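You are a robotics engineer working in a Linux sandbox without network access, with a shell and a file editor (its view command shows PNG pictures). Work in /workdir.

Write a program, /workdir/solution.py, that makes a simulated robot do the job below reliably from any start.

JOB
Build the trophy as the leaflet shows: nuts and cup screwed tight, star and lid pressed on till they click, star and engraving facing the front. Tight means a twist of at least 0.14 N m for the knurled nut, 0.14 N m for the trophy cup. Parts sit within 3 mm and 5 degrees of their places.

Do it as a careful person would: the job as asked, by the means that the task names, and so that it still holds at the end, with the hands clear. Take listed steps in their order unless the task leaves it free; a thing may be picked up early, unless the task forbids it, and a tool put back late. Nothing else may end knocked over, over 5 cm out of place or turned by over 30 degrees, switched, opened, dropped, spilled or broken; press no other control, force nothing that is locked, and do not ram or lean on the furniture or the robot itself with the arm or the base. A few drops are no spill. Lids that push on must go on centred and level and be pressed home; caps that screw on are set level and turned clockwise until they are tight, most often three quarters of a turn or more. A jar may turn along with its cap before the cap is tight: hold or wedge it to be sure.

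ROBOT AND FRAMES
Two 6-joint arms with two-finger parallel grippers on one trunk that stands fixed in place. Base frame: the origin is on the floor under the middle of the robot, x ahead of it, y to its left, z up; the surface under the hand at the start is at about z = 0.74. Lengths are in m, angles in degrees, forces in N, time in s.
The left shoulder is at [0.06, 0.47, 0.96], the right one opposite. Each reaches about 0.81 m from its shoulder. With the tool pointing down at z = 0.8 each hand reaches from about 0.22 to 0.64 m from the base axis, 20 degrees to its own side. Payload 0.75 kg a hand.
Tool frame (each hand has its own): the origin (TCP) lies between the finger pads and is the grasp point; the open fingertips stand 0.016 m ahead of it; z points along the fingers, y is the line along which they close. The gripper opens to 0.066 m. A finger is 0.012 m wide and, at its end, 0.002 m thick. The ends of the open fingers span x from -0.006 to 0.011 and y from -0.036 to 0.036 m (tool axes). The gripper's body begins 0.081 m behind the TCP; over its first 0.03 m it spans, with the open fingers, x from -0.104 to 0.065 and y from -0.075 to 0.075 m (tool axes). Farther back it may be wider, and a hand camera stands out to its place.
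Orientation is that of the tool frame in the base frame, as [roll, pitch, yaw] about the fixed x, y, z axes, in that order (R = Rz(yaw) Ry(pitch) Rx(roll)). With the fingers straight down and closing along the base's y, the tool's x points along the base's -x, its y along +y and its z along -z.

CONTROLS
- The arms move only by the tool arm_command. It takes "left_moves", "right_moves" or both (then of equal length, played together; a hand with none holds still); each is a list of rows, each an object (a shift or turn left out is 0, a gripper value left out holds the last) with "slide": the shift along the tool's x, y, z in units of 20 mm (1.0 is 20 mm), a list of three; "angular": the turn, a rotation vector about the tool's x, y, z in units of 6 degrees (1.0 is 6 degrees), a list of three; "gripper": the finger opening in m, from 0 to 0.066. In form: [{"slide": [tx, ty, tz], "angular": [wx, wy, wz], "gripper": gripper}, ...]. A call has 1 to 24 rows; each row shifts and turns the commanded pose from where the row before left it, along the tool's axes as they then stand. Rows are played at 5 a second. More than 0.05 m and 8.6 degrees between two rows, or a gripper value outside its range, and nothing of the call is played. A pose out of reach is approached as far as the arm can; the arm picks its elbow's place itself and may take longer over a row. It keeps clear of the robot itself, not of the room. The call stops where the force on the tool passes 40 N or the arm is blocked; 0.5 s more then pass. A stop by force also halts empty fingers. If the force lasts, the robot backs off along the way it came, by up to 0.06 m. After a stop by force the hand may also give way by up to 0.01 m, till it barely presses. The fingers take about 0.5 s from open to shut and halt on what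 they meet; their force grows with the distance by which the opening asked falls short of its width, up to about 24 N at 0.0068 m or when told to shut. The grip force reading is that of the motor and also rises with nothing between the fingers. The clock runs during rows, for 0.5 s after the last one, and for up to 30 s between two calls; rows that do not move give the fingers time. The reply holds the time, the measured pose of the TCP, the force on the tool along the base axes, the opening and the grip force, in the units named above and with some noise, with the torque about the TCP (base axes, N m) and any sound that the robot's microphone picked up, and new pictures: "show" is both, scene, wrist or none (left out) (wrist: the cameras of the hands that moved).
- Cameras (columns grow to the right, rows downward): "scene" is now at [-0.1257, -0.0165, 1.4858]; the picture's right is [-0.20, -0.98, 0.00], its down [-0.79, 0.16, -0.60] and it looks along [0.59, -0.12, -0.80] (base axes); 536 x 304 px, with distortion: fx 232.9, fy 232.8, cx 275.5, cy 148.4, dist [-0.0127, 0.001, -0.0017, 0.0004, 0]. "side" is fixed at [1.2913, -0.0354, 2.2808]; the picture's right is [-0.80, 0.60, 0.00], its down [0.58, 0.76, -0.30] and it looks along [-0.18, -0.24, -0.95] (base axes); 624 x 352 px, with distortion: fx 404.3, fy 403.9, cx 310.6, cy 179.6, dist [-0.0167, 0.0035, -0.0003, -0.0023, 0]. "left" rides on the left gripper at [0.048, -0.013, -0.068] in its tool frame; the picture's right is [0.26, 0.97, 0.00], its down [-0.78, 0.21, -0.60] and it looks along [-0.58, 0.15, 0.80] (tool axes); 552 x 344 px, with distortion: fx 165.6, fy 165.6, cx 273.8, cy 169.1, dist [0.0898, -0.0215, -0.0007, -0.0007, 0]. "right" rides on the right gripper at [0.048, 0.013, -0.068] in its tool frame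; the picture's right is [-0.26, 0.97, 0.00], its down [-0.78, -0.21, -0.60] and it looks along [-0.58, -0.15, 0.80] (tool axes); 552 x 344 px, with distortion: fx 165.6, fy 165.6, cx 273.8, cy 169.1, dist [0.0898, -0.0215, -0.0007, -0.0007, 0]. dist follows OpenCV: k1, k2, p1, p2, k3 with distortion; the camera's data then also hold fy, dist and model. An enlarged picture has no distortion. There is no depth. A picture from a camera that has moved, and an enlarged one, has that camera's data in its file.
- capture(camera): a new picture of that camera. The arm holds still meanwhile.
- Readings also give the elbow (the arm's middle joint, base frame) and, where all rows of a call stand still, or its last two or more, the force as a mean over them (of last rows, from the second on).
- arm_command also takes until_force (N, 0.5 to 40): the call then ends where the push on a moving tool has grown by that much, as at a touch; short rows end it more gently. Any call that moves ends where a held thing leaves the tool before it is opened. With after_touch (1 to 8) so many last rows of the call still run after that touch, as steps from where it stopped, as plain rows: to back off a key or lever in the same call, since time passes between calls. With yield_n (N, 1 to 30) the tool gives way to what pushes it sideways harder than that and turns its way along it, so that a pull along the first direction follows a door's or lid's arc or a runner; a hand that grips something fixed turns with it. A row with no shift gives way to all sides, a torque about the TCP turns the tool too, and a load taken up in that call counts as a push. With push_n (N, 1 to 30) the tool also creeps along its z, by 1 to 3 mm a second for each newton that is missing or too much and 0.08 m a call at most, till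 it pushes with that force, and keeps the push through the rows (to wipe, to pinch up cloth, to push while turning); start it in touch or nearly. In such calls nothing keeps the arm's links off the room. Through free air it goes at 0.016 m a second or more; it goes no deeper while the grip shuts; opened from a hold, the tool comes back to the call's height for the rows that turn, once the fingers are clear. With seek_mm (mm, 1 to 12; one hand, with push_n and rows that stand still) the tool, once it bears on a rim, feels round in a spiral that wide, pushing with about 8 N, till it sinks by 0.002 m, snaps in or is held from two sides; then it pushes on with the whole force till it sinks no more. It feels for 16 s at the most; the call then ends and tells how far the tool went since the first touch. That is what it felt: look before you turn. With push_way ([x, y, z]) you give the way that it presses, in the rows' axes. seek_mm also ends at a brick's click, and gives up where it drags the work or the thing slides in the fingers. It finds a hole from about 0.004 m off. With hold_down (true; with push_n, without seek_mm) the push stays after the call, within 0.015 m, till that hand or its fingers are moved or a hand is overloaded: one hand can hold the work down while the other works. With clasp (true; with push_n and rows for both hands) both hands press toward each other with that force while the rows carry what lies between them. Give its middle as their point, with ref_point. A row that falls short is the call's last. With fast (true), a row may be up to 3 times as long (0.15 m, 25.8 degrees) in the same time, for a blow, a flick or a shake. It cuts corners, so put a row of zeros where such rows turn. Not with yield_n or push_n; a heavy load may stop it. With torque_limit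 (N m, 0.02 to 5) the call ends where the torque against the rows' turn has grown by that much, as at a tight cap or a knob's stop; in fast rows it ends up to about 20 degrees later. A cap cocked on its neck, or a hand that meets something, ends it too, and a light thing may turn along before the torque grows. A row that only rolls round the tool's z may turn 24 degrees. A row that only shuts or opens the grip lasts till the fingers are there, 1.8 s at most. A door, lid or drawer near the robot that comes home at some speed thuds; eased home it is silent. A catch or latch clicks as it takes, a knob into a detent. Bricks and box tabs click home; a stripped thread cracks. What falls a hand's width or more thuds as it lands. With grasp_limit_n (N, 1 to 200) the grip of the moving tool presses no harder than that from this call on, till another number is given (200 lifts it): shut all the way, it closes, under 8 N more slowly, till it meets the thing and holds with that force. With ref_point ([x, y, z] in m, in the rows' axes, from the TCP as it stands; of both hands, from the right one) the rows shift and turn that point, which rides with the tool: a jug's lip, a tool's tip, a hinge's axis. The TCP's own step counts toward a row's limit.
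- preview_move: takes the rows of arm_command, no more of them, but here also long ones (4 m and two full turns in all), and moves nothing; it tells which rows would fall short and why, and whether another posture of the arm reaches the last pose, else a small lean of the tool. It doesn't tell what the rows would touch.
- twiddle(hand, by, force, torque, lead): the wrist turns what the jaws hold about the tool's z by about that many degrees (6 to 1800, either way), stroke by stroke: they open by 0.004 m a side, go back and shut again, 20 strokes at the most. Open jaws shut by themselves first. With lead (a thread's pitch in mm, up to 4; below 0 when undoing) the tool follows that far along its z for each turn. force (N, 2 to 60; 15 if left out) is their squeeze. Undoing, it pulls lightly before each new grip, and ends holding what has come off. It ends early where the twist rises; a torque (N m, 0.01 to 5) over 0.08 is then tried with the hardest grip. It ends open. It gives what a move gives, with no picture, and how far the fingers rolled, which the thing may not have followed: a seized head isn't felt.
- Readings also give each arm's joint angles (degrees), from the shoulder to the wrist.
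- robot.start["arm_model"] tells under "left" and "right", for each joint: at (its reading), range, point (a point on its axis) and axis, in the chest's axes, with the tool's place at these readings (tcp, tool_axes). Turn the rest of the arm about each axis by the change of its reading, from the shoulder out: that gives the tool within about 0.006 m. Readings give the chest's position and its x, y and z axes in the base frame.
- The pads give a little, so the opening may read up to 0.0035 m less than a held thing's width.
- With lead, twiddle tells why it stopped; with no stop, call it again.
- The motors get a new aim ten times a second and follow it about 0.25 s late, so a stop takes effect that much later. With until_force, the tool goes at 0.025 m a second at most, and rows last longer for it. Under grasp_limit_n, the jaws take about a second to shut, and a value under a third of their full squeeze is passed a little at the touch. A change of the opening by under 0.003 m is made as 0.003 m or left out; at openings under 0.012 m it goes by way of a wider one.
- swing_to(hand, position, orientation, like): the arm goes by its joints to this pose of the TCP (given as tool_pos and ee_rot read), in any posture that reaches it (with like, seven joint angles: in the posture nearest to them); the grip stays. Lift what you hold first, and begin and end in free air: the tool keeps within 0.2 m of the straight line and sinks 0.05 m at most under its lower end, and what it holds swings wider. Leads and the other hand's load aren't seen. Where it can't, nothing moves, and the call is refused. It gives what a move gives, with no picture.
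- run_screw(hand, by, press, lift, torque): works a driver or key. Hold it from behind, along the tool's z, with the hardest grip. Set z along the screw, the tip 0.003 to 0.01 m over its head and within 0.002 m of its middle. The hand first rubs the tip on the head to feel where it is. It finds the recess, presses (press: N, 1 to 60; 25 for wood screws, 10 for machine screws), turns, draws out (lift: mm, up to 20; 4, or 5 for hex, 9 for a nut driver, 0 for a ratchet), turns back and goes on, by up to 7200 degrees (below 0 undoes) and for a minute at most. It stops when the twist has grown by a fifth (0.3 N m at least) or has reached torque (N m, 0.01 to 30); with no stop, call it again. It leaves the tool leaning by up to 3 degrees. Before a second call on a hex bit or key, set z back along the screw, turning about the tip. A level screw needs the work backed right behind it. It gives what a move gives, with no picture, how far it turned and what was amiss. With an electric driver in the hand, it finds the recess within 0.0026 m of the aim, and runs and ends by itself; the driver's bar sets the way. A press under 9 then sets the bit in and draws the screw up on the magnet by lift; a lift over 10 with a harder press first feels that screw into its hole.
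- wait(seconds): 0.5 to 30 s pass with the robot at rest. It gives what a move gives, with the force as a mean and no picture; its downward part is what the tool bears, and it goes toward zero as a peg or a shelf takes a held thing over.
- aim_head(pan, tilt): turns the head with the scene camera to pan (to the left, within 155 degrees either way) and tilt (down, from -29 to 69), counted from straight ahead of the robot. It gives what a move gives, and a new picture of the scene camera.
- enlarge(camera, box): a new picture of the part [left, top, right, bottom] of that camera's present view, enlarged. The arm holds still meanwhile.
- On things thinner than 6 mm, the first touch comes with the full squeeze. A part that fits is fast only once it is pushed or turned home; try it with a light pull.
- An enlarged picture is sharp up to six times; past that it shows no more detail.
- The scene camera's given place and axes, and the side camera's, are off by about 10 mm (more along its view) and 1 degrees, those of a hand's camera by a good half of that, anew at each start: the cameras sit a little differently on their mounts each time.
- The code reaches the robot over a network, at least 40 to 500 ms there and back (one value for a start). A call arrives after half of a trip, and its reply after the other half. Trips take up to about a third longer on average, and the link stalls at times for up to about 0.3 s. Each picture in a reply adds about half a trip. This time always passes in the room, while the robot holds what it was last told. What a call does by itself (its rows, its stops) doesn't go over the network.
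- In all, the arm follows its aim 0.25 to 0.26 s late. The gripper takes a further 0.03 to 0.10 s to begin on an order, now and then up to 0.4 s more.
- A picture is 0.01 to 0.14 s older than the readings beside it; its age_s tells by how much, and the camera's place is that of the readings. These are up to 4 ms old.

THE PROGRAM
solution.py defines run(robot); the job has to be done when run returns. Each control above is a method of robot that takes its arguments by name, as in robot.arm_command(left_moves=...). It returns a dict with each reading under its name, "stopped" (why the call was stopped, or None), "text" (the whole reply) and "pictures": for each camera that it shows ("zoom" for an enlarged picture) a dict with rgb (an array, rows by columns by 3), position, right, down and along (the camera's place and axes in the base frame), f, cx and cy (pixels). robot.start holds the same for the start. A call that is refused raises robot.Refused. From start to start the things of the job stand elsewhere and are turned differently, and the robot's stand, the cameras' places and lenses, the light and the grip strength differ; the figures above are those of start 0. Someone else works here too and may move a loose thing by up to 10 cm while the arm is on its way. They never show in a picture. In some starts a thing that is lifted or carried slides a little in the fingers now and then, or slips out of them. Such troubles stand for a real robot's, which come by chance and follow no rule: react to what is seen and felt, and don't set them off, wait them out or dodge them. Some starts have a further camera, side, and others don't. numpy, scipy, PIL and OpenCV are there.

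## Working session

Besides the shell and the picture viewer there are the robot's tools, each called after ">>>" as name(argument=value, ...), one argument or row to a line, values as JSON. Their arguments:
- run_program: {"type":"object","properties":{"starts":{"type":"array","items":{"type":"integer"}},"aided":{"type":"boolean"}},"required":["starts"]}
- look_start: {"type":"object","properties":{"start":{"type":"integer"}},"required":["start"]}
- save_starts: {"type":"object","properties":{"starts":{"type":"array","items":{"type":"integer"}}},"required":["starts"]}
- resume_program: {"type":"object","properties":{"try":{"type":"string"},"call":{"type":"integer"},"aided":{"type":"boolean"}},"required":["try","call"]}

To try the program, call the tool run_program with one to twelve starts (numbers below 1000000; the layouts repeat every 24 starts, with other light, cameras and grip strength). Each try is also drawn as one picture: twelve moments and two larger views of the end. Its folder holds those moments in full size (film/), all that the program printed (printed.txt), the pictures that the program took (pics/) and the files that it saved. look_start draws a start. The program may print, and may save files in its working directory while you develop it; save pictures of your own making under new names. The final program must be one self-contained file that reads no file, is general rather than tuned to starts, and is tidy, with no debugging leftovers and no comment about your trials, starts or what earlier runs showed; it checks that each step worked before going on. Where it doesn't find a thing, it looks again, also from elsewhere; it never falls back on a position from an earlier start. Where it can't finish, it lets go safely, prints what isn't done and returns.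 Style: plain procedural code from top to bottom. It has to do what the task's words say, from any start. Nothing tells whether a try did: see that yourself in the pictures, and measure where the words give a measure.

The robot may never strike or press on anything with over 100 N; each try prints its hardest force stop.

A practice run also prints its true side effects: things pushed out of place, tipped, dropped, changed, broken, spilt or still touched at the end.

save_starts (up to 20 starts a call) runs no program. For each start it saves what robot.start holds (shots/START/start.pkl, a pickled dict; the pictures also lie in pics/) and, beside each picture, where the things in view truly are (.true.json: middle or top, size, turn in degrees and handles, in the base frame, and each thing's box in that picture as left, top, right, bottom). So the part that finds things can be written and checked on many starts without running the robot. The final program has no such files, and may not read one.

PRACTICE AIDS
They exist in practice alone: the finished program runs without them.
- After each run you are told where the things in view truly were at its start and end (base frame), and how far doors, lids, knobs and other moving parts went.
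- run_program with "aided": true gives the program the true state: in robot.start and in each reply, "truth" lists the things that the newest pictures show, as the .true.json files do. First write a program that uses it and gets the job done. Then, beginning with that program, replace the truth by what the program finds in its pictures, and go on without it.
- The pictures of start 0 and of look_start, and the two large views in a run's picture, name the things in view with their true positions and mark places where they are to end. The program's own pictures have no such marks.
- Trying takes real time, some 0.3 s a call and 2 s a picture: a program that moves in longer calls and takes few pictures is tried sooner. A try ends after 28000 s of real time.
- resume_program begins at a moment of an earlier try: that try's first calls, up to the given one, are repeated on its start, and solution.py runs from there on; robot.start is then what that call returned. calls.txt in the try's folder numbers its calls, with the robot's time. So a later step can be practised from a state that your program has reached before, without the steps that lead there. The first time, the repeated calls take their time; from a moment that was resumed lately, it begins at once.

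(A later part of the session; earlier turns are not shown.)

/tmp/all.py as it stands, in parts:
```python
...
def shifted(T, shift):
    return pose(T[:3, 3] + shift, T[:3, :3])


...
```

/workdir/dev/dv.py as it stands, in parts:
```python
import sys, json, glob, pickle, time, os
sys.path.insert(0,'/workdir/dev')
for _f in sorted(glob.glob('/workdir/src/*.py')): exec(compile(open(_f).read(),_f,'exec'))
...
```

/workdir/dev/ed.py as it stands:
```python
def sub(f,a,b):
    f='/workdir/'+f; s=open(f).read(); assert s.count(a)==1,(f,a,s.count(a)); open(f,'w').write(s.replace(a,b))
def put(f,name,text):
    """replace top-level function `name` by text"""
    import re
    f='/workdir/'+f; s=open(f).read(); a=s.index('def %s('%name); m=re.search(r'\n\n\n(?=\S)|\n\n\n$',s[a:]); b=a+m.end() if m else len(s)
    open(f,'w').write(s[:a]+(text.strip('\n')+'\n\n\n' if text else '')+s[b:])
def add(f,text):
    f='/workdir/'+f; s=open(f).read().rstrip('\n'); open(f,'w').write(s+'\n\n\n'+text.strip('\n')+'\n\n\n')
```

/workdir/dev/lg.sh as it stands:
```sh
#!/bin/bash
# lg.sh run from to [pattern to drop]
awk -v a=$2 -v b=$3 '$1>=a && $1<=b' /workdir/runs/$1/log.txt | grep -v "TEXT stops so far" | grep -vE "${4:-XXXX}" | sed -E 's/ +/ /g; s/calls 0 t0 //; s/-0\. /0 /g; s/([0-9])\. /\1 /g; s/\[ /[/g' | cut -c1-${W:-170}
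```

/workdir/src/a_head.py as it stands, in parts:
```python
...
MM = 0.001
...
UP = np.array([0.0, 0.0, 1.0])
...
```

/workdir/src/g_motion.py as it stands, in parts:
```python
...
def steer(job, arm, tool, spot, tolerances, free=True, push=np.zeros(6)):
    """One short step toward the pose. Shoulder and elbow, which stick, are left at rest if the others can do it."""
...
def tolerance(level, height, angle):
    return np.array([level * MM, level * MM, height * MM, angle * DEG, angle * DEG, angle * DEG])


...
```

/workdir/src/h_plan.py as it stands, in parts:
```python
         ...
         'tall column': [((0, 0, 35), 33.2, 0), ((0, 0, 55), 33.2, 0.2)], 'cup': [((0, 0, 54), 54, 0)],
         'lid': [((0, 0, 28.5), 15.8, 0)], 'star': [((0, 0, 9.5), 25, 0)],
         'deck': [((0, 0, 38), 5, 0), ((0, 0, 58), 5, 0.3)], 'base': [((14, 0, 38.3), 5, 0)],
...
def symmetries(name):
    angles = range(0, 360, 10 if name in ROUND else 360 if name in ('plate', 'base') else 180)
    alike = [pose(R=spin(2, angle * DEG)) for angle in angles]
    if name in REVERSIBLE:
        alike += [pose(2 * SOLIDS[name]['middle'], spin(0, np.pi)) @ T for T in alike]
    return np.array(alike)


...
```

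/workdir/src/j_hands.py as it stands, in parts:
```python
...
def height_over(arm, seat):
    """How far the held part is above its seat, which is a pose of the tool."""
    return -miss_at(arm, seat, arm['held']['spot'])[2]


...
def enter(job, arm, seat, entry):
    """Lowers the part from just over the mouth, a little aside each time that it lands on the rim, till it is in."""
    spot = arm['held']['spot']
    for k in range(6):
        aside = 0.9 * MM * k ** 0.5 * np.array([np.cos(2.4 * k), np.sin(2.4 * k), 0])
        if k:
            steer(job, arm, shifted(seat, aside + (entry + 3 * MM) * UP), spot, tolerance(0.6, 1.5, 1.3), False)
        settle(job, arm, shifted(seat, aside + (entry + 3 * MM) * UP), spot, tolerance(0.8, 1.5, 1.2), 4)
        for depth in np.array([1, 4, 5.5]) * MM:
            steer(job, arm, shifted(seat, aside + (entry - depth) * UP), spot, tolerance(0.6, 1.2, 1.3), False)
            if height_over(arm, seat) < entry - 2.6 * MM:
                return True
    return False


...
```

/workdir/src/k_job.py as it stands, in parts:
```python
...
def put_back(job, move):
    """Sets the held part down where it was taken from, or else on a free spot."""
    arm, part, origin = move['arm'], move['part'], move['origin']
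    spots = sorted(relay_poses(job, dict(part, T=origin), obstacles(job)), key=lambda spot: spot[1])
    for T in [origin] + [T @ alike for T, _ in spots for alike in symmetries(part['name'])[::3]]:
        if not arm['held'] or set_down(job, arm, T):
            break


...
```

```bash
cd /workdir && for r in 032_start1 032_start11; do echo $r; grep -E "twist|height_on_place (calls [0-9]+ t[0-9]+ )?(nut|cup)|STOPPED|set_grip.*(0.0 ->|49.5 ->)|screw calls" runs/$r/log.txt | awk '($1>300 && $1<500) || ($1>650 && $1<760)' | sed -E 's/ +/ /g; s/calls [0-9]+ t[0-9]+ //; s/TRUE.*//' | cut -c1-150 | head -120; done
```

```text
032_start1
 313 566 1116 twist True 50 moved [ -0.2 0.7 -0.2 0.4 0. -49.7] width 22.1 w [23.3 16.5 2.2 -0.29 0.18 0.06]
 317 570 1132 height_on_place nut 4.88 at [-0.9 -0.5 4.9 0. -0. 0. ] 
 321 581 1147 height_on_place nut 4.79 at [-0.7 0.4 4.8 0. -0. 0. ] 
 336 620 1237 height_on_place nut 3.4 at [-0.6 -0.2 3.4 0. -0. 0.1] 
 344 650 1314 height_on_place nut 1.36 at [-0.9 -0.2 1.4 -0. 0. 0. ] 
 348 661 1339 height_on_place nut 0.92 at [-0.8 -0.6 0.9 -0. 0. 0.1] 
 351 666 1350 height_on_place nut 0.09 at [-0.7 -0.6 0.1 -0. -0. 0.1] 
 354 669 1358 set_grip 0.0 -> 22.7
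 355 676 1384 twist True 140 moved [ 1.2 -0.5 -0.5 0.6 -0.2 -140.1] width 22.7 w [-2.1 -3.3 5.7 0. 0.17 0.05]
 357 679 1393 height_on_place nut 0.19 at [-1.2 -1. 0.2 -0. 0. 0.1] 
 360 682 1398 set_grip 0.0 -> 22.7
 361 690 1440 twist True 140 moved [ -1.4 -1.2 -0.3 -0.3 -0.3 -139.7] width 22.7 w [-20.8 -14.4 -0.3 0.31 -0.13 0.11]
 363 693 1448 height_on_place nut -0.09 at [-4.4 -2.7 -0.1 -0. -0. 0.1] 
 366 696 1455 set_grip 0.0 -> 22.7
 367 702 1484 STOPPED stopped in row 16 (right hand): the torque grew by the amount asked; the commanded pose is now the measured one
 368 703 1487 twist False 140 moved [ -0.1 -1.2 -0.5 0.3 -0.3 -102.7] width 22.6 w [11.2 5.9 2.1 0.08 -0.1 0.02]
 369 705 1494 twist True 18 moved [ 0.8 -0. -0.2 0. -0.3 -17.3] width 21.8 w [-16.2 -12.1 0.8 0.29 -0.24 0.18]
 371 707 1498 height_on_place nut -0.77 at [-5.8 -3.4 -0.8 -0. 0. 0.1] 
 372 709 1501 set_grip 0.0 -> 22.7
 373 710 1504 STOPPED stopped in row 3 (right hand): the torque grew by the amount asked; the commanded pose is now the measured one
 374 711 1507 twist False 140 moved [-0.3 -0.2 -0. 0.2 -0.2 -3.2] width 22.1 w [12. 6.8 1. -0.24 0.29 0.01]
 375 713 1514 twist True 18 moved [ -0.2 0.3 -0.1 0.1 -0.3 -17.1] width 22.1 w [13.6 8.2 -4.3 0.06 0.06 0.27]
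 377 715 1518 height_on_place nut -0.51 at [-6. -3.5 -0.5 -0. -0. 0.1] 
 378 717 1521 screw -> True
 388 739 1550 set_grip 0.0 -> 22.7
 399 754 1588 twist True 50 moved [ -0.6 -1. -0.1 0.1 -0. -50.5] width 22.7 w [-20.5 19.6 4.5 -0.03 -0.26 0.16]
 403 758 1597 height_on_place nut 5.99 at [ 0.7 -0.6 6. -0. -0. 0. ] 
 406 764 1607 height_on_place nut 5.87 at [ 0.4 -0.2 5.9 -0. -0. 0. ] 
 419 795 1668 height_on_place nut 5.02 at [ 0.6 -0.1 5. 0. -0. 0. ] 
 427 818 1719 height_on_place nut 4.12 at [ 0.7 0.2 4.1 -0. -0. 0. ] 
 435 841 1762 height_on_place nut 2.94 at [ 0.4 -0.7 2.9 -0. -0. 0. ] 
 443 865 1812 height_on_place nut 1.69 at [ 0.4 -0.5 1.7 -0. -0. 0.1] 
 451 889 1874 height_on_place nut 0.51 at [-0. -0.8 0.5 -0. -0. 0.1] 
 454 893 1885 height_on_place nut 0.31 at [ 0.1 -0.7 0.3 -0. -0. 0.1] 
 456 895 1889 set_grip 0.0 -> 22.6
 457 900 1904 twist True 70 moved [ -1.4 -0.5 0.1 0.3 -0.2 -70.3] width 22.6 w [-21. 15.7 4.9 -0.11 -0.38 0.21]
 459 902 1912 height_on_place nut -0.19 at [ 0.2 -0.5 -0.2 -0. -0. 0.1] 
 460 903 1914 set_grip 0.0 -> 22.7
 461 908 1930 twist True 70 moved [ -1. -0.8 0.3 0.3 -0.2 -69.9] width 22.6 w [-18.6 13.1 1.8 -0.32 -0.29 0.24]
 463 910 1942 height_on_place nut -0.29 at [ 0.2 -0.6 -0.3 -0. -0. 0.1] 
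 465 913 1948 set_grip 0.0 -> 22.6
 466 917 1963 twist True 70 moved [ -1.2 -0.6 -0.1 0.4 -0.4 -70.4] width 22.6 w [-20.3 15.5 3.6 -0.01 -0.3 0.24]
 468 920 1974 height_on_place nut -0.27 at [ 0.7 -0.8 -0.3 -0. -0. 0.1] 
 469 922 1977 set_grip 0.0 -> 22.6
 470 924 1987 STOPPED stopped in row 6 (left hand): the torque grew by the amount asked; the commanded pose is now the measured one
 471 925 1989 twist False 70 moved [ -0.9 -0.2 0.1 0.5 0.1 -27.1] width 22.2 w [-3. 6.9 -4.8 -0.49 -0.22 -0.09]
 472 927 1995 twist True 18 moved [ -0.2 -0.5 -0.1 0.1 0.1 -17.5] width 22.4 w [-13.1 10.5 1.2 -0.2 -0.44 0.35]
 474 929 2002 height_on_place nut -0.26 at [ 0.6 -0.6 -0.3 -0. -0. 0.1] 
 475 930 2004 set_grip 0.0 -> 22.1
 476 932 2008 STOPPED stopped in row 3 (left hand): the torque grew by the amount asked; the commanded pose is now the measured one
 477 933 2011 twist False 70 moved [ -1.4 0.6 0.4 -0.1 -0.2 -12.7] width 22.1 w [-5.6 13.5 -5.8 -0.51 -0.26 -0.31]
 478 935 2016 twist True 18 moved [ -0.7 -0.2 -0. -0.2 -0.1 -17.3] width 22.7 w [ 15.3 -21. -2.2 0.32 0.22 0.36]
 480 936 2019 height_on_place nut -0.35 at [ 0.6 -0.3 -0.3 -0. -0. 0.1] 
 481 939 2021 screw -> True
 490 963 2040 set_grip 0.0 -> 34.9
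 696 1219 2468 set_grip 0.0 -> 52.6
032_start11
 320 681 1253 set_grip 0.0 -> 4.9
 343 724 1319 set_grip 0.0 -> 22.7
 354 741 1355 twist True 50 moved [ -0.1 -0.2 -0.1 0.3 -0.2 -49.8] width 22.7 w [-13. -13.5 1.2 0.31 -0.2 0.12]
 358 746 1366 height_on_place nut 6.6 at [ 0.7 -0.2 6.6 -0. -0. 0. ] 
 361 753 1374 height_on_place nut 5.92 at [ 0.6 0.6 5.9 -0. -0. 0. ] 
 374 788 1473 height_on_place nut 4.93 at [ 0.7 0.4 4.9 -0. -0. 0. ] 
 382 816 1562 height_on_place nut 3.13 at [ 0.8 0.5 3.1 0. -0. 0. ] 
 390 844 1657 height_on_place nut 1.5 at [ 0.9 0.3 1.5 0. -0. 0. ] 
 395 859 1702 height_on_place nut 0.43 at [ 0.8 0.9 0.4 0. -0. 0. ] 
 398 862 1707 set_grip 0.0 -> 22.4
 399 865 1716 STOPPED stopped in row 6 (right hand): the torque grew by the amount asked; the commanded pose is now the measured one
 400 866 1718 twist False 110 moved [ 0.1 -0.9 -0.1 -0.1 0.1 -27.5] width 22.1 w [-3.3 -4. -1.1 0.2 0.33 0.18]
 401 868 1724 twist True 18 moved [ 0.5 -0.3 -0.4 -0.1 -0.3 -17.2] width 22.1 w [ 9.1 6.5 -0.3 0.28 -0.12 0.18]
 403 871 1733 height_on_place nut 0.17 at [ 0.8 0.8 0.2 0. -0. 0. ] 
 405 873 1741 set_grip 0.0 -> 22.1
 406 874 1744 STOPPED stopped in row 3 (right hand): the torque grew by the amount asked; the commanded pose is now the measured one
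 407 875 1747 twist False 110 moved [-0.2 0.4 0. -0.5 -0. -2.8] width 21.9 w [-15.1 -8.4 -3.3 0.22 0.1 0.07]
 408 877 1756 twist True 18 moved [ 0.4 0.3 -0.6 -0.3 -0.6 -17.1] width 22.1 w [19.6 12. -0.5 -0.13 0.16 0.24]
 410 879 1763 height_on_place nut 0.21 at [ 0.6 0.5 0.2 0. -0. 0. ] 
 411 882 1768 screw -> True
 419 902 1789 set_grip 0.0 -> 22.7
 431 920 1827 twist True 50 moved [ 0.5 0.3 -0.3 0.1 0.3 -49.7] width 22.7 w [-20. 15. 4.9 -0.06 -0.38 0.1 ]
 435 924 1836 height_on_place nut 6.26 at [ 0.6 -0.4 6.3 -0. -0. -0. ] 
 438 931 1848 height_on_place nut 7.09 at [ 0. -0.3 7.1 -0. -0. -0. ] 
 452 968 1904 height_on_place nut 4.95 at [ 0. -0.5 4.9 0. -0. 0. ] 
 460 996 1960 height_on_place nut 3.52 at [-0.3 -0.2 3.5 0. -0. 0. ] 
 468 1024 2021 height_on_place nut 1.52 at [-0.3 -0.6 1.5 0. 0. 0. ] 
 473 1039 2047 height_on_place nut 0.59 at [-0. -0.4 0.6 -0. 0. 0. ] 
 476 1044 2058 height_on_place nut 0.3 at [ 0.4 -0. 0.3 0. 0. 0. ] 
 479 1048 2061 set_grip 0.0 -> 22.7
 480 1049 2063 STOPPED stopped in row 3 (left hand): the torque grew by the amount asked; the commanded pose is now the measured one
 481 1050 2065 twist False 110 moved [-0.6 -0.1 0.1 -0.2 0.6 -1.8] width 22.4 w [-17.9 22.3 -1.7 -0.14 -0.33 -0.13]
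 482 1052 2068 twist True 18 moved [ 2.2 0.3 -0.1 -0. -0. -17.4] width 22.7 w [ 12.6 -16.5 0.6 0.41 0.19 0.36]
 484 1054 2071 height_on_place nut 0.45 at [0.4 0.1 0.4 0. 0. 0. ] 
 487 1057 2074 set_grip 0.0 -> 21.9
 488 1058 2077 STOPPED stopped in row 3 (left hand): the torque grew by the amount asked; the commanded pose is now the measured one
 489 1059 2080 twist False 110 moved [ 1.3 0.3 0.1 -0. 0.5 -2. ] width 21.9 w [-19.9 26.6 -8.6 -0.15 -0.33 -0.22]
 490 1061 2085 twist True 18 moved [ 3.1 1. -0.3 -0.5 0. -17.2] width 22.4 w [ 12.7 -15.7 -0.1 0.48 0.2 0.46]
 492 1063 2088 height_on_place nut 0.42 at [2.3 0.4 0.4 0. 0. 0.1] 
 493 1066 2091 screw -> True
 654 1327 2569 twist True 50 moved [ -0.1 -0. -0. -0.1 0. -49.9] width 51.8 w [-14.8 -19.4 -3. 0.29 -0.12 0.18]
 658 1331 2577 height_on_place cup 6.45 at [-0.1 0.8 6.4 0. 0. 0. ] 
 661 1338 2587 height_on_place cup 6.55 at [-0.2 0.7 6.5 -0. 0. 0. ] 
 676 1376 2688 height_on_place cup 5.13 at [-0.3 1. 5.1 0. 0. 0.1] 
 684 1405 2761 height_on_place cup 4.03 at [-0.1 0.8 4. 0. 0. -0. ] 
 692 1434 2845 height_on_place cup 3.05 at [-0.1 1.1 3.1 -0. 0. -0.2] 
 700 1462 2921 height_on_place cup 2.38 at [-0.7 0. 2.4 0. -0. -0.1] 
 707 1487 3004 height_on_place cup 1.02 at [-0.6 1.2 1. 0. -0. -0.2] 
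 710 1491 3010 set_grip 49.5 -> 53.2
 711 1496 3032 twist True 70 moved [ 0.4 0.2 -0.2 0.1 -0.2 -69.4] width 53.2 w [-15. -22.9 0.1 0.16 -0.16 0.28]
 713 1499 3041 height_on_place cup 0.88 at [-0.5 1. 0.9 0. -0. -0.3] 
 714 1500 3045 set_grip 49.5 -> 52.1
 715 1505 3067 twist True 70 moved [ 0.2 -0.4 -0.2 0.3 -0.1 -69.8] width 51.8 w [-13.1 -21.7 -0.2 0.3 -0.01 0.24]
 717 1508 3077 height_on_place cup 0.63 at [-0.6 1.2 0.6 0. -0. -0.4] 
 719 1511 3083 set_grip 49.5 -> 52.4
 720 1515 3102 twist True 70 moved [ 0.5 0.1 0.3 0.3 -0.1 -69.7] width 52.4 w [-11.4 -19.6 1. 0.3 0.02 0.22]
 722 1518 3111 height_on_place cup 0.47 at [-0.4 1.1 0.5 0. -0. -0.4] 
 723 1520 3115 set_grip 49.5 -> 53.2
 724 1524 3133 twist True 70 moved [ 0.3 -0.6 -0.1 0.2 -0.1 -69.5] width 53.2 w [-10.1 -18.6 -0.2 0.24 0.08 0.26]
 726 1527 3141 height_on_place cup 0.47 at [-0.5 1.6 0.5 0. -0. -0.4] 
 727 1529 3144 set_grip 49.5 -> 52.4
 728 1532 3160 twist True 70 moved [ 1. -0.9 0.2 0.4 -0. -69.6] width 52.4 w [-11.9 -19.1 -0.4 0.28 0.02 0.24]
 730 1535 3165 height_on_place cup -0.05 at [-0.6 1.5 -0. 0. -0. -0.4] 
 731 1536 3168 set_grip 49.5 -> 52.4
 732 1540 3186 twist True 70 moved [ 1.6 -0.4 -0.2 -0.5 -0.4 -69.3] width 51.6 w [-4.7 -8.9 1.8 0. 0.16 0.29]
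 734 1543 3192 height_on_place cup -0.23 at [-0.3 1.2 -0.2 0. -0. -0.4] 
 735 1544 3195 set_grip 49.5 -> 52.9
 736 1546 3200 STOPPED stopped in row 3 (right hand): the torque grew by the amount asked; the commanded pose is now the measured one
 737 1547 3203 twist False 70 moved [ -2.4 2. 0.5 -0.5 0. -10.2] width 51.6 w [-15.1 -8.5 -7.7 0.08 -0.15 -0.13]
 738 1548 3209 twist True 7 moved [ 1.2 0.9 -0.7 0. -0.5 -6.5] width 52.1 w [18.1 15.6 2.3 -0.01 0.49 0.61]
 740 1550 3217 height_on_place cup 0.29 at [-2.7 1.9 0.3 0. 0. -0.4] 
 743 1554 3224 set_grip 49.5 -> 53.2
 744 1555 3228 STOPPED stopped in row 3 (right hand): the torque grew by the amount asked; the commanded pose is now the measured one
 745 1556 3231 twist False 70 moved [-3.7 2.4 0.1 -0.6 0.1 -1.3] width 52.9 w [-16.1 -12.4 -4.1 0.31 0.03 0. ]
 746 1557 3236 twist True 7 moved [ 0.9 1.8 -0.2 -0.1 -0.5 -6.4] width 52.1 w [21.5 16.2 0.5 -0.08 0.27 0.44]
 748 1559 3241 height_on_place cup -0.15 at [-4. 3.4 -0.1 0. 0. -0.5] 
 749 1562 3243 screw -> True
 755 1575 3261 set_grip 0.0 -> 14.3
```

```bash
cd /workdir && W=150 dev/lg.sh 032_start11 600 660 "has_room|travel|settle" | grep -v "TEXT" | cut -d' ' -f2,5- | head -90; cat /tmp/plan_a.txt /tmp/plan_b.txt
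```

```text
600 glide calls 1 t3 left [0 0.1 -0.5 0.1 -0.1 0.6]
600 pick calls 8 t19 -> True
601 fit base_from_head base sh0.84 n370 su0 moved [0.1 -0.1 0 0 0 -0.1] at [-142.8 1.8 -0.2] tilt 0.0 t0.0
601 base_from_head calls 1 t1 base [-142.8 1.8] yaw 3.8 (known [-142.9 1.9] 3.9) TRUE [([0.511, -0.014, 0.821], -86.0, 0)]
605 reg sh0.88 n218 su4 corr [0.2 0.7 0.4 0 0.2 0.2] sd [0.16 0.17 0.2 ] tries 100 t0.1
605 fit measure_held cup sh0.82 n219 su2 moved [0.1 -0.5 -0.4 -0.3 -0.7 0 ] at [-132.1 5.1 202.5] tilt 0.8 t0.0
605 fit measure_held cup sh0.81 n221 su0 moved [0.4 -0.1 -0.8 -0.8 -0.3 0.1] at [-132 5.3 202.1] tilt 0.9 t0.1
605 fit measure_held cup sh0.69 n220 su0 moved [0 -0.3 -0.3 -0.1 -0.1 0 ] at [-132.6 5.5 202.6] tilt 0.1 t0.0
605 fit aim_at deck sh0.86 n62 su0 moved [0 -0.2 0 0 0 0.1] at [-129.8 2.7 112.5] tilt 0.3 t0.0
606 steer calls 1 t2 at [-2 2.8 2.8 0 0.3 0.2] w [2.5 2.1 5.5 -0.31 0.2 0.14]
607 steer calls 1 t2 at [-2.3 0.5 -3.6 -0.6 1 0.4] w [-17.3 -13.9 -5.6 0.29 -0.23 -0.11]
608 steer calls 1 t3 at [1.1 -1.9 -1.4 -0.4 0.4 -0.1] w [15.5 12.4 -1.4 0.08 -0.13 -0.07]
609 steer calls 1 t1 at [-0.5 0.5 -0.3 0.1 0.6 0.5] w [16.3 14.5 1.3 -0.14 -0.01 0.06]
610 steer calls 1 t2 at [-0.7 -0.5 0.1 -0.2 0.6 0.1] w [0.3 -0.7 3.4 -0.06 0.31 0.12]
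611 steer calls 1 t3 at [-0.6 -0.1 2.5 -0.2 0.6 0.2] w [-2 -1.4 5 -0.12 0.29 0.14]
612 steer calls 1 t3 at [-0.3 0.5 3.6 0 0.5 0.1] w [2.6 2.6 7.4 -0.23 0.26 0.16]
613 steer calls 1 t3 at [0 -0.7 -1.8 -0.2 0 0.1] w [16.1 12.2 0.2 0.11 0.04 0.03]
614 steer calls 1 t1 at [-0.8 0.4 -1.8 0.2 0.3 0.2] w [18.7 15.3 3.7 -0.27 0.19 0.14]
615 steer calls 1 t1 at [0.2 -0.9 -1.9 0 0.2 -0.2] w [19.5 16 2.3 -0.24 0.21 0.13]
616 steer calls 1 t1 at [0.5 -0.8 -1.5 0.1 -0.1 -0.1] w [16.8 12.1 -0.7 -0.16 0.13 0.07]
617 steer calls 1 t1 at [-1.1 1 -0.7 0.5 0.1 0 ] w [13.8 11.2 0.9 -0.24 0.1 0.1 ]
618 steer calls 1 t2 at [-0.9 -0.8 -0.1 0 0 0.2] w [-7.7 -4.1 -0.9 0.27 -0.19 -0.18]
619 steer calls 1 t4 at [-0.4 -0.5 2.4 0 -0.1 0.2] w [4.3 1.4 6.5 -0.18 0.21 0.15]
620 steer calls 1 t4 at [-0.2 -0.1 3.4 0.1 -0.1 0.2] w [-3.3 -3.9 4.2 -0.16 0.18 0.15]
621 steer calls 1 t4 at [-1.3 2.5 -7 0.1 -0.1 0 ] w [22.7 20.4 -4 0.11 -0.18 -0.03]
622 steer calls 1 t2 at [0.4 0.1 -0.2 0.5 -0.4 -0.2] w [15.4 14.4 -1.2 0.16 -0.21 -0.16]
623 steer calls 1 t2 at [-0.4 0.5 0 0.3 -0.3 0.4] w [-16.3 -10.2 -3.5 0.21 -0.35 -0.08]
624 steer calls 1 t4 at [-0.7 1.3 2 0.4 0 0 ] w [-9.1 -7 0.1 0.25 -0.06 -0.07]
625 steer calls 1 t3 at [-0.7 1.3 3.4 0.4 0 0.2] w [-11.1 -6.2 0.2 0.16 -0.22 -0.1 ]
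626 steer calls 1 t3 at [-1.9 0 -4.8 0 0.1 0.4] w [-12.3 -9.7 -6.2 0.3 -0.16 -0.13]
627 steer calls 1 t4 at [-1.8 -0.4 -4.2 -0.1 0.2 0.2] w [6.4 5.2 -5.8 -0.01 -0.08 -0.06]
628 steer calls 1 t3 at [-1.8 -0.2 -2.2 0 0.2 0.3] w [-0.4 0.5 -8.6 0.25 -0.18 -0.08]
629 steer calls 1 t1 at [2.1 -0.1 0.5 0.8 -0.3 0.1] w [17 14.1 1.4 -0.17 0.05 0.04]
630 steer calls 1 t1 at [1.2 -0.4 0.5 0.8 -0.1 0 ] w [11.8 9.4 -2 0.15 -0.17 -0.09]
631 steer calls 1 t1 at [0 0.2 3 0.1 -0.4 0.1] w [-7.6 -7.5 -0.9 0.18 -0.11 -0.03]
632 steer calls 1 t2 at [-0.9 0.4 4.2 0.2 -0.1 0.2] w [2.8 2.7 4.3 -0.31 0.11 0.13]
633 steer calls 1 t3 at [-0.6 0.6 3.7 0.2 -0.1 0.1] w [0.3 -0.5 5.8 -0.32 0.38 0.14]
634 steer calls 1 t3 at [0 0.3 2.7 0.1 -0.2 0.3] w [13.7 11 -1.6 0.28 -0.17 -0.14]
635 steer calls 1 t1 at [0.3 -0.7 2 -0.1 0 0.1] w [4.2 3.9 3.1 -0.05 0.17 0.07]
636 steer calls 1 t2 at [0.1 -0.4 1 -0.1 0 -0.1] w [5.1 2.8 6.1 -0.14 0.32 0.13]
637 steer calls 1 t2 at [-0.5 -0.2 0.6 -0.4 0.1 0.3] w [-15.5 -11.3 -2.8 0.17 -0.35 -0.07]
638 steer calls 1 t3 at [-0.5 -0.1 3.6 -0.2 0.3 0.3] w [-4.3 -2.9 4.6 -0.25 0.13 0.12]
639 steer calls 1 t3 at [0.3 0.4 4.4 -0.2 0.2 0.1] w [1.7 2.3 5.9 -0.26 0.21 0.19]
640 steer calls 1 t3 at [-0.1 -0.7 0.2 0.4 -0.2 -0.1] w [14.4 12 -1.4 -0.17 0.11 0.09]
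641 steer calls 1 t1 at [0.4 -0.7 0.9 0.3 -0.3 0 ] w [3.2 1.4 5.1 -0.28 0.18 0.14]
642 steer calls 1 t4 at [1.5 0.1 3.9 0.5 -0.5 -0.2] w [2.8 0.7 7.6 -0.37 0.26 0.18]
643 steer calls 1 t4 at [1.6 0.3 5.4 0.6 -0.6 -0.1] w [-11.5 -7.8 0.1 0.17 -0.38 -0.2 ]
643 enter calls 38 t94 False at [3.3 -0.8 10.7 0.6 -0.6 -0.1]
644 glide calls 1 t4 left [0.1 -1.3 -7.5 -0.2 0.3 0 ]
646 reg sh0.92 n224 su1 corr [-0.4 -0.1 0.4 0 0 -0.1] sd [0.14 0.16 0.17] tries 100 t0.1
646 fit measure_held cup sh0.83 n217 su0 moved [0 -0.2 0.3 0 -0.3 0 ] at [-129.7 -0.2 195.9] tilt 0.3 t0.0
646 fit measure_held cup sh0.83 n218 su0 moved [0 -0.2 0.3 0 -0.3 0.6] at [-129.7 -0.2 195.9] tilt 0.3 t0.1
646 fit measure_held cup sh0.81 n217 su0 moved [0 0 0.1 -0.1 0.1 0 ] at [-129.9 -0.1 195.7] tilt 0.5 t0.0
646 fit aim_at deck sh0.97 n58 su0 moved [-0.1 -0.1 -0.1 0 0 -0.1] at [-129.9 2.6 112.4] tilt 0.3 t0.0
647 steer calls 1 t2 at [0.7 1.2 4.3 0.3 -0.1 -0.1] w [1.3 0.1 3.7 -0.28 0.22 0.13]
648 steer calls 1 t1 at [-1.7 0.4 -2.6 -0.3 0.5 0.3] w [-12.9 -9.9 -3.1 0.15 -0.24 -0.13]
649 steer calls 1 t1 at [0.3 -0.6 -0.7 -0.4 0 0.2] w [0.8 0.8 -8.1 0.17 -0.04 -0.03]
650 steer calls 1 t1 at [1 0.6 3.2 -0.3 0 0.2] w [0.3 0 4.3 -0.31 0.23 0.14]
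651 steer calls 1 t2 at [-0.7 0.9 0.5 -0.3 0.2 0.1] w [7.9 4.9 6.7 -0.37 0.29 0.2 ]
651 enter calls 5 t8 True at [-0.7 0.9 7.3 -0.3 0.2 0.1]
651 thread_on calls 50 t121 -> True
652 steer calls 1 t4 at [-0.7 0.9 0 -0.3 0.3 0.1] w [3.6 3.1 8.6 0.08 -0.23 0.01]
652 bear_down calls 1 t4 F3 at [-0.7 0.9 7.3 -0.3 0.3 0.1] w [3.6 3.1 8.6 0.08 -0.23 0.01]
653 steer calls 1 t3 at [-0.6 0.9 -0.1 -0.2 0.2 0.1] w [6.6 6.1 11.8 -0.04 0.02 0.08]
653 bear_down calls 1 t3 F4 at [-0.6 0.9 7.2 -0.2 0.2 0.1] w [6.6 6.1 11.8 -0.04 0.02 0.08]
654 twist True 50 moved [-0.1 0 0 -0.1 0 -49.9] width 51.8 w [-14.8 -19.4 -3 0.29 -0.12 0.18]
656 set_grip calls 1 t3 66.0 -> 65.9
657 glide calls 1 t2 left [-1.3 1.2 6.3 0.6 -0.4 0.1]
658 reg sh0.92 n142 su1 corr [0 -0.1 0.2 -0.1 0 -0.1] sd [0.12 0.24 0.2 ] tries 100 t0.0
658 fit <genexpr> cup sh0.84 n206 su1 moved [-0.3 0.5 -0.5 0.1 0.4 0 ] at [-130.2 2.9 187.1] tilt 0.4 t0.0
658 fit <genexpr> cup sh0.84 n207 su7 moved [0 0.7 6.4 0.2 0.2 0 ] at [-129.8 3.1 186.9] tilt 0.3 t0.0
658 height_on_place cup 6.45 at [-0.1 0.8 6.4 0 0 0 ] TRUE [([0.524, -0.013, 0.971], -155.0, 0)]
658 judge calls 1 t1 cup felt False done False
658 carry_out calls 66 t166 -> True
659 fit base_from_head base sh0.85 n371 su0 moved [0.1 -0.2 0 0 0 -0.2] at [-142.7 1.7 -0.2] tilt 0.0 t0.0
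659 base_from_head calls 1 t1 base [-142.7 1.7] yaw 3.8 (known [-142.9 1.9] 3.9) TRUE [([0.512, -0.014, 0.821], -86.0, 0)]
659 plan_stroke calls 0 t1 == stroke right az74 ln47 q[36,37,59,37,50,-57] 70 cost 5.9
0 [riser [] [0. 0.] rise~9.5 ] starR6.5 platL5.8 91s
10 starL4.9 81s
```

```bash
cd /workdir && ls runs/032_start11 | grep -v "^o_\|^look_" | head -40; ls runs/032_start11/film; ls runs | tail -12; cat /tmp/plan_a.txt /tmp/plan_b.txt
```

```text
calls.pkl
calls.txt
film
film.png
log.txt
pics
printed.txt
solution.py
state_0106_before_star.pkl
state_0176_before_foot.pkl
state_0245_before_tall_column.pkl
state_0292_before_plate.pkl
state_0314_before_deck.pkl
state_0336_before_nut.pkl
state_0493_before_riser.pkl
state_0518_before_short_column.pkl
state_0550_before_collar.pkl
state_0575_before_cup.pkl
state_0749_before_lid.pkl
00_0s.png
01_40s.png
02_85s.png
03_173s.png
04_271s.png
05_382s.png
06_549s.png
07_756s.png
08_987s.png
09_1222s.png
10_1429s.png
11_1605s.png
028_start15
028_start16
028_start17
028_start18
028_start19
028_start2
029_start9
030_start9
031_start1
031_start19
032_start1
032_start11
0 [riser [] [0. 0.] rise~9.5 ] starR6.5 platL5.8 91s
10 starL4.9 81s
```

View /workdir/runs/032_start11/film.png

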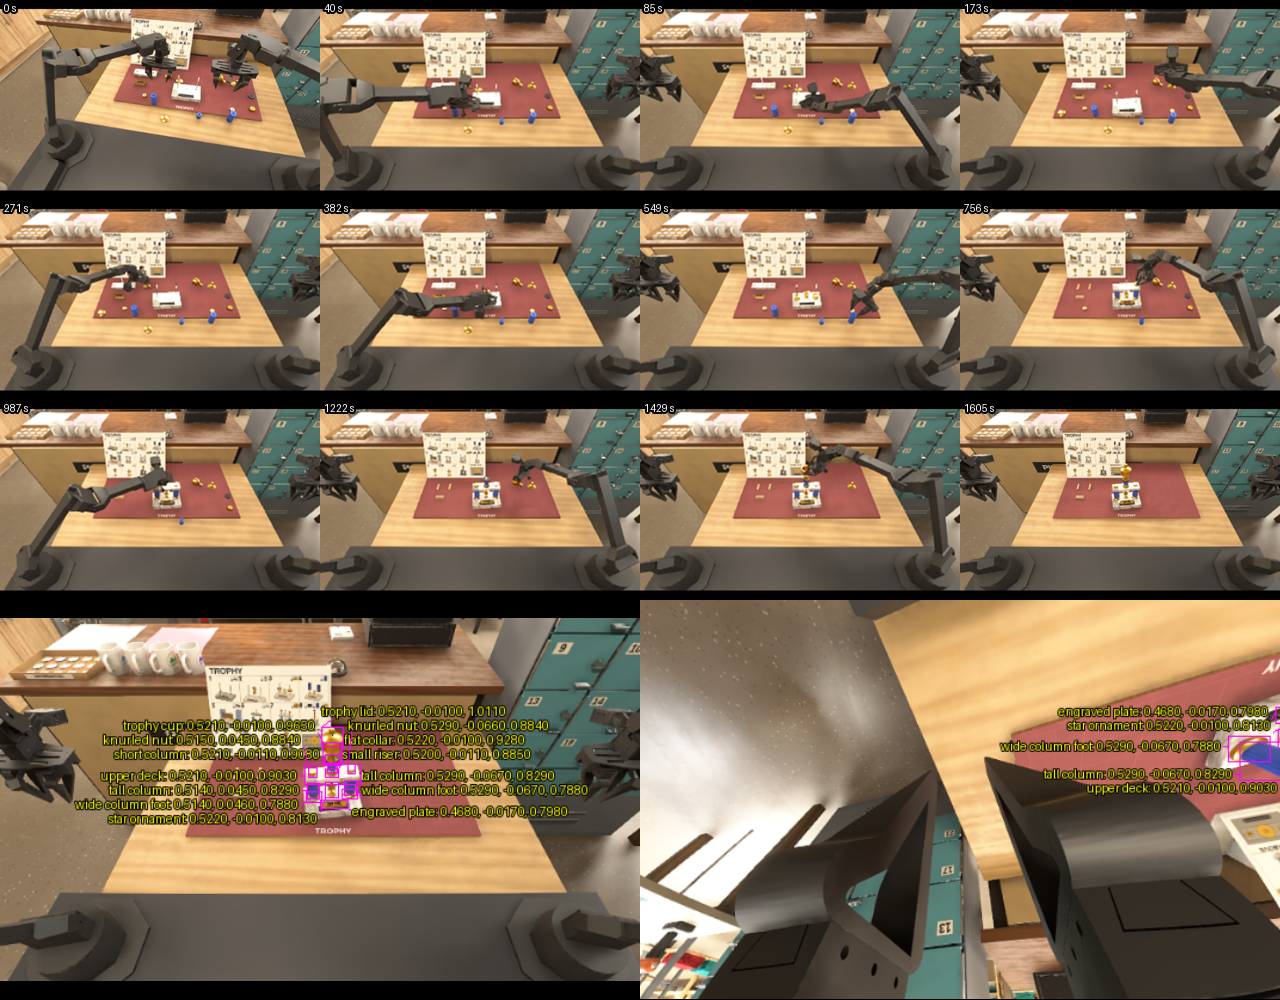

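```bash
cd /workdir && cat > /tmp/e2.py <<'EOF'
import sys; sys.path.insert(0,'/workdir/dev')
from ed import *
sub('src/j_hands.py','''        for depth in np.array([1, 4, 5.5]) * MM:
            steer(job, arm, shifted(seat, aside + (entry - depth) * UP), spot, tolerance(0.6, 1.2, 1.3), False)
            if height_over(arm, seat) < entry - 2.6 * MM:
                return True
''','''        for depth, force in ((1 * MM, 0), (4 * MM, 0), (4.5 * MM, 1.5), (4.5 * MM, 3)):
            steer(job, arm, shifted(seat, aside + (entry - depth) * UP), spot, tolerance(0.6, 1.2, 1.3), False,
                  np.r_[-force * UP, 0, 0, 0])
            if height_over(arm, seat) < entry - 2.6 * MM:
                return True
            if force and height_over(arm, seat) > entry - 0.7 * MM:
                break
''')
sub('src/h_plan.py',"'star': [((0, 0, 9.5), 25, 0)]","'star': [((0, 0, 10.3), 25, 0)]")
sub('src/k_job.py','''    for T in [origin] + [T @ alike for T, _ in spots for alike in symmetries(part['name'])[::3]]:
''','''    places = [origin] + [T @ alike for T, _ in spots for alike in symmetries(part['name'])[::3]]
    for T in places + [shifted(origin, height * MM * UP) for height in (4, 8, 16)]:
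''')
EOF
./py /tmp/e2.py; sleep 420; cat /tmp/plan_a.txt /tmp/plan_b.txt
```

```text
0 [riser [] [0. 0.] rise~9.5 ] starR6.5 platL5.8 91s
1 [short column [] [0. 0.] shor~7.6 ] star~13.0 starR4.5 platL5.3 129s
Traceback (most recent call last):
  File "/workdir/dev/t_plan2.py", line 44, in <module>
    t=time.time(); print(s,brief(plan_all(fake_job(s),len(sys.argv)<4)),'%.0fs'%(time.time()-t),flush=True)
                                 ~~~~~~~~^^^^^^^^^^^^^^^^^^^^^^^^^^^^^
  File "/workdir/dev/t_plan2.py", line 17, in plan_all
    c=plan_clearing(job,part)
  File "/workdir/src/h_plan.py", line 314, in plan_clearing
    best = (hardship(foreseen(job, part['name']), part), None)
            ~~~~~~~~^^^^^^^^^^^^^^^^^^^^^^^^^^^^^^^^^^^
  File "/workdir/src/h_plan.py", line 294, in hardship
    return (take_costs(job, part, grips, obstacles(dict(job, parts=others))).min(2) + grips['costs']).min()
            ~~~~~~~~~~^^^^^^^^^^^^^^^^^^^^^^^^^^^^^^^^^^^^^^^^^^^^^^^^^^^^^^
  File "/workdir/src/h_plan.py", line 239, in take_costs
    return np.array([grip_costs(arm, part['name'], grips, part['T'], LIFT, points) for arm in job['arms']])
                     ~~~~~~~~~~^^^^^^^^^^^^^^^^^^^^^^^^^^^^^^^^^^^^^^^^^^^^^^^^^^^
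  File "/workdir/src/h_plan.py", line 165, in grip_costs
    for failed in arm['failures']:
                  ~~~^^^^^^^^^^^^
KeyError: 'failures'
10 starL4.9 81s
11 [foot [] [-55.   0.] drag 4.3 az17 ln36 q[50,53,63,-32,37,53] foot~8.0 ] star~15.8 starL4.8 footL5.5 cupR6.6 129s
12 star~10.6 starL4.4 footL4.7 cupR5.8 92s
13 starL5.0 cup~10.9 88s
Traceback (most recent call last):
  File "/workdir/dev/t_plan2.py", line 44, in <module>
    t=time.time(); print(s,brief(plan_all(fake_job(s),len(sys.argv)<4)),'%.0fs'%(time.time()-t),flush=True)
                                 ~~~~~~~~^^^^^^^^^^^^^^^^^^^^^^^^^^^^^
  File "/workdir/dev/t_plan2.py", line 17, in plan_all
    c=plan_clearing(job,part)
  File "/workdir/src/h_plan.py", line 314, in plan_clearing
    best = (hardship(foreseen(job, part['name']), part), None)
            ~~~~~~~~^^^^^^^^^^^^^^^^^^^^^^^^^^^^^^^^^^^
  File "/workdir/src/h_plan.py", line 294, in hardship
    return (take_costs(job, part, grips, obstacles(dict(job, parts=others))).min(2) + grips['costs']).min()
            ~~~~~~~~~~^^^^^^^^^^^^^^^^^^^^^^^^^^^^^^^^^^^^^^^^^^^^^^^^^^^^^^
  File "/workdir/src/h_plan.py", line 239, in take_costs
    return np.array([grip_costs(arm, part['name'], grips, part['T'], LIFT, points) for arm in job['arms']])
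                     ~~~~~~~~~~^^^^^^^^^^^^^^^^^^^^^^^^^^^^^^^^^^^^^^^^^^^^^^^^^^^
  File "/workdir/src/h_plan.py", line 165, in grip_costs
    for failed in arm['failures']:
                  ~~~^^^^^^^^^^^^
KeyError: 'failures'
```

```bash
cd /workdir && cat src/e_find.py
```

```text
# ---------------------------------------------------------------- finding the parts

COLOURS = {'base': 'grey', 'deck': 'grey', 'collar': 'grey', 'tall column': 'blue', 'short column': 'blue'}
# The ways in which a part can rest, as tilt and roll in degrees; the rare ones only come about by a fall.
USUAL_RESTS = {'star': [(100, 0), (0, 0)], 'cup': [(0, 0), (78, 0)], 'tall column': [(0, 0), (90, 0)],
               'short column': [(0, 0), (90, 0)]}
RARE_RESTS = {'star': [(80, 90)], 'cup': [(180, 0)], 'lid': [(128, 0)], 'nut': [(90, 0)], 'foot': [(180, 0)],
              'riser': [(180, 0), (90, 0)], 'collar': [(90, 0)], 'plate': [(90, 0)]}
MAT = joined(block(MAT_HALF[0] * np.array([-1000, 1000]), MAT_HALF[1] * np.array([-1000, 1000]), (-40, 0), 50))


def colour_classes(view):
    """Sorts the pixels by their hue beside the mat's: ground (mat or wood), gold, blue, grey and glare."""
    pixels = np.dstack(np.meshgrid(np.arange(view['size'][0]), np.arange(view['size'][1])))
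    spots = on_plane(view, pixels, 0)[..., :2]
    on_mat = np.all(np.abs(spots) < MAT_HALF - 3 * MM, axis=2)
    colour = cv2.GaussianBlur(view['colour'], (0, 0), 0.7)
    reference = np.median(colour[view['red']], axis=0) if view['red'].sum() > 500 else np.array([3.2, 0.55, 0.06])
    light, redness, yellowness = np.moveaxis(colour - reference, 2, 0)
    wood = ~on_mat & (np.abs(redness + yellowness) < 0.17) & (yellowness > 0) & (yellowness < 0.45)
    red = (redness > -0.27) & (np.abs(yellowness) < 0.2)
    pale = (redness <= -0.27) & (np.abs(yellowness) < 0.25) & ~wood
    table = np.all((spots > [-0.55, -0.62]) & (spots < [0.3, 0.62]), axis=2) & view['rgb'].any(2)
    return {'ground': wood | red, 'gold': table & (yellowness >= 0.2) & ~(wood | pale), 'grey': table & pale,
            'blue': table & (yellowness < -0.25), 'glare': pale & (light > 0.45)}


def rests(name, spot):
    """Orientations in which the part may lie near the spot: (rotation, leans on the mat's rim, is rare)."""
    flat = []
    for rare, table in enumerate((USUAL_RESTS.get(name, [(0, 0)]), RARE_RESTS.get(name, []))):
        for tilt, roll in table:
            alike = tilt in (0, 180) and name in ROUND
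            half = tilt == 0 or name in REVERSIBLE
            yaws = [0] if alike else np.arange(0, 180 if half else 360, 12)
            flat += [(spin(2, yaw * DEG) @ spin(1, tilt * DEG) @ spin(2, roll * DEG), False, rare) for yaw in yaws]
    over = np.abs(spot[:2]) - MAT_HALF
    if abs(over.max()) > SOLIDS[name]['radius'] + 20 * MM or name in ('base', 'deck', 'plate'):
        return flat
    hinge = np.cross(UP, np.eye(3)[over.argmax()] * np.sign(spot[over.argmax()]))
    return flat + [(turn(hinge * lean * DEG) @ R, True, rare) for R, _, rare in flat for lean in (14, 28, 40)
                   if not rare and (lean < 30 or R[2, 2] > 0.9)]


def on_sight_line(view, pixel, solid, R, level):
    """The pose that puts the solid's middle at the pixel and its lowest point at the level."""
    offsets = (solid['corners'] - solid['middle']) @ R.T
    return pose(on_plane(view, pixel, level - offsets[:, 2].min()) - R @ solid['middle'], R)


def rested(view, pixel, name, R, leaning):
    """Where on the pixel's line of sight the part can rest in this orientation, or None."""
    solid = SOLIDS[name]
    T = on_sight_line(view, pixel, solid, R, DECK_REST if name == 'deck' else 0)
    if not leaning and np.all(np.abs(apply(T, solid['middle'])[:2]) < MAT_HALF + 3 * MM):
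        return T
    T = on_sight_line(view, pixel, solid, R, TABLE_Z)
    gap = depth_outside(MAT, apply(T, solid['skin'])).min()
    return T if gap > -4 * MM and (gap < 3 * MM or not leaning) else None


def evidence_for(view, evidence, solid, T):
    """The area, in square millimetres, over which the evidence speaks for the solid, and its share of the outline."""
    pixels = project(view, apply(T, solid['corners']))
    part, slices = window(view, pixels.min(0) - 1, pixels.max(0) + 2)
    if part['size'].min() < 3:
        return 0.0, 0.0
    values = evidence[slices][silhouette(part, [(solid, T)]) > 0]
    pixel_size = (apply(T, solid['middle']) - view['T'][:3, 3]) @ view['T'][:3, 2] / view['f'] / MM
    return values.sum() * pixel_size ** 2, values.sum() / max(np.count_nonzero(values), 0.3 * len(values), 1)


def best_guess(view, evidence, box, name, others):
    """The pose of the named part that explains a patch of colour best: its outline's fill first, then its edges."""
    solid, middle = SOLIDS[name], (box[0] + box[1]) / 2
    spot = on_plane(view, middle, 0.01)
    reach = 1.2 * solid['radius'] * view['f'] / max((spot - view['T'][:3, 3]) @ view['T'][:3, 2], 0.05)
    slices = window(view, box[0] - 1.5 * reach, box[1] + 1.5 * reach)[1]
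    stamp_view = dict(view, centre=view['centre'] - middle + int(reach), size=np.array([2 * int(reach) + 1] * 2))
    near = np.pad(evidence[slices], int(reach))
    guesses = []
    for R, leaning, rare in rests(name, spot):
        stamp = silhouette(stamp_view, [(solid, on_sight_line(view, middle, solid, R, 0))])
        scores = cv2.matchTemplate(near, stamp.astype(np.float32), cv2.TM_CCORR)
        _, score, _, at = cv2.minMaxLoc(scores)
        T = rested(view, np.add(at, [slices[1].start, slices[0].start]), name, R, leaning)
        if T is not None and score > 0.12 * stamp.sum():
            guesses.append((score * (0.9 if rare else 1), T, leaning, rare))
    guesses.sort(key=lambda guess: -guess[0])
    upright = [guess for guess in guesses[5:] if tilt_of(guess[1]) < 0.1]
    best = {'score': 0.0}
    for _, T, leaning, rare in guesses[:5] + upright[:1]:
        sway = (7 if leaning else 4 if tilt_of(T) > 0.1 else 0.7) * DEG
        fit = fit_solid([view], solid, T, spread([3 * MM, 3 * MM, 0.7 * MM], [sway, sway, 8 * DEG]), others)
        area, fill = evidence_for(view, evidence, solid, fit['T'])
        chance = (0.7 if tilt_of(T) > 1 and name != 'star' else 1) * (0.9 if rare or leaning else 1)
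        score = max(area, 0) ** 0.5 * max(fill, 0) * fit['share'] ** 2 * chance
        if fill > 0.4 and fit['share'] > 0.4 and score > best['score']:
            best = {'score': score, 'name': name, 'T': fit['T'], 'share': fit['share'], 'fill': fill}
    return best


def find_parts(view, names, known):
    """Looks for the named parts among the patches of colour that the known bodies don't explain."""
    classes, names, bodies, found = colour_classes(view), list(names), list(known), []
    explained = cv2.dilate(silhouette(view, known + view['screens']), np.ones((3, 3))) > 0
    for group in (['base', 'deck'], ['tall column', 'short column'], ['collar'],
                  ['plate', 'cup', 'lid', 'foot', 'star', 'riser', 'nut']):
        own, guesses = classes[COLOURS.get(group[0], 'gold')], {}
        while set(group) & set(names):
            evidence = np.select([explained, own, classes['ground'], classes['glare']], [0, 1, -1, 0.6], -0.3)
            patches = cv2.morphologyEx((own & ~explained).astype(np.uint8), cv2.MORPH_OPEN, np.ones((2, 2)))
            patches = cv2.morphologyEx(patches, cv2.MORPH_CLOSE, np.ones((5, 5)))
            options = []
            for left, top, width, height, area in cv2.connectedComponentsWithStats(patches)[2][1:]:
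                box = np.array([[left, top], [left + width, top + height]])
                size = area ** 0.5 * np.linalg.norm(on_plane(view, box.mean(0), 0) - view['T'][:3, 3]) / view['f']
                for name in sorted(set(group) & set(names)):
                    if 0.25 * SOLIDS[name]['radius'] < size < 0.25:
                        key = (name, left, top, area)
                        if key not in guesses:
                            guesses[key] = best_guess(view, evidence.astype(np.float32), box, name, bodies)
                        options.append(guesses[key])
            options = [guess for guess in options if guess['score'] > 0]
            if not options:
                break
            best = max(options, key=lambda guess: guess['score'])
            found.append(best)
            names.remove(best['name'])
            bodies.append((SOLIDS[best['name']], best['T']))
            explained |= cv2.dilate(silhouette(view, bodies[-1:]), np.ones((5, 5))) > 0
            middle = apply(best['T'], SOLIDS[best['name']]['middle'])
            guesses = {key: guess for key, guess in guesses.items() if 'T' not in guess
                       or np.linalg.norm(apply(guess['T'], SOLIDS[guess['name']]['middle']) - middle) > 0.1}
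    return found


def find_mat(view):
    """The mat's rough pose in the base frame, from the largest red patch on the table; None if there is none."""
    pixels = np.argwhere(view['red'])[:, ::-1]
    spots = on_plane(view, pixels, TABLE_HEIGHT - TABLE_Z)
    mask = np.zeros(view['red'].shape, np.uint8)
    mask[tuple(pixels[(spots[:, 0] > 0.15) & (spots[:, 0] < 1.1) & (np.abs(spots[:, 1]) < 0.8)].T[::-1])] = 1
    count, labels, stats, _ = cv2.connectedComponentsWithStats(cv2.morphologyEx(mask, cv2.MORPH_OPEN, np.ones((3, 3))))
    if count < 2:
        return None
    spots = on_plane(view, np.argwhere(labels == 1 + stats[1:, 4].argmax())[:, ::-1], TABLE_HEIGHT - TABLE_Z)
    yaw = (cv2.minAreaRect(spots[:, :2].astype(np.float32))[2] + 45) % 90 - 45
    low, high = np.percentile(spots @ spin(2, yaw * DEG), [0.3, 99.7], axis=0)
    if abs(high[1] - low[1] - 2 * MAT_HALF[1]) > 0.08:
        return None
    return pose(spin(2, yaw * DEG) @ [low[0] + MAT_HALF[0], (low[1] + high[1]) / 2, low[2]], spin(2, yaw * DEG))


def find_leaflet(view):
    """A block round the leaflet, which stands on the mat's far half and leans back; None if it isn't seen."""
    pixels = np.argwhere(colour_classes(view)['grey'])[:, ::-1]
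    spots = on_plane(view, pixels, 0)
    mask = np.zeros(view['size'][::-1], np.uint8)
    mask[tuple(pixels[(spots[:, 0] > 0) & (np.abs(spots[:, 1]) < MAT_HALF[1] + 0.03)].T[::-1])] = 1
    count, labels, stats, _ = cv2.connectedComponentsWithStats(cv2.morphologyEx(mask, cv2.MORPH_OPEN, np.ones((7, 7))))
    if count < 2:
        return None
    spots = on_plane(view, np.argwhere(labels == 1 + stats[1:, 4].argmax())[:, ::-1], 0) / MM
    front = np.percentile(spots[:, 0], 1)
    sides = np.percentile(spots[spots[:, 0] < front + 30, 1], [0, 100])
    if sides[1] - sides[0] < 200:
        return None
    upright = prism([(front - 3, 0), (front + 180, 0), (front + 180, 280), (front + 70, 280)], -sides[1], -sides[0], 5)
    return joined(placed(upright, pose(R=spin(0, np.pi / 2))))
```

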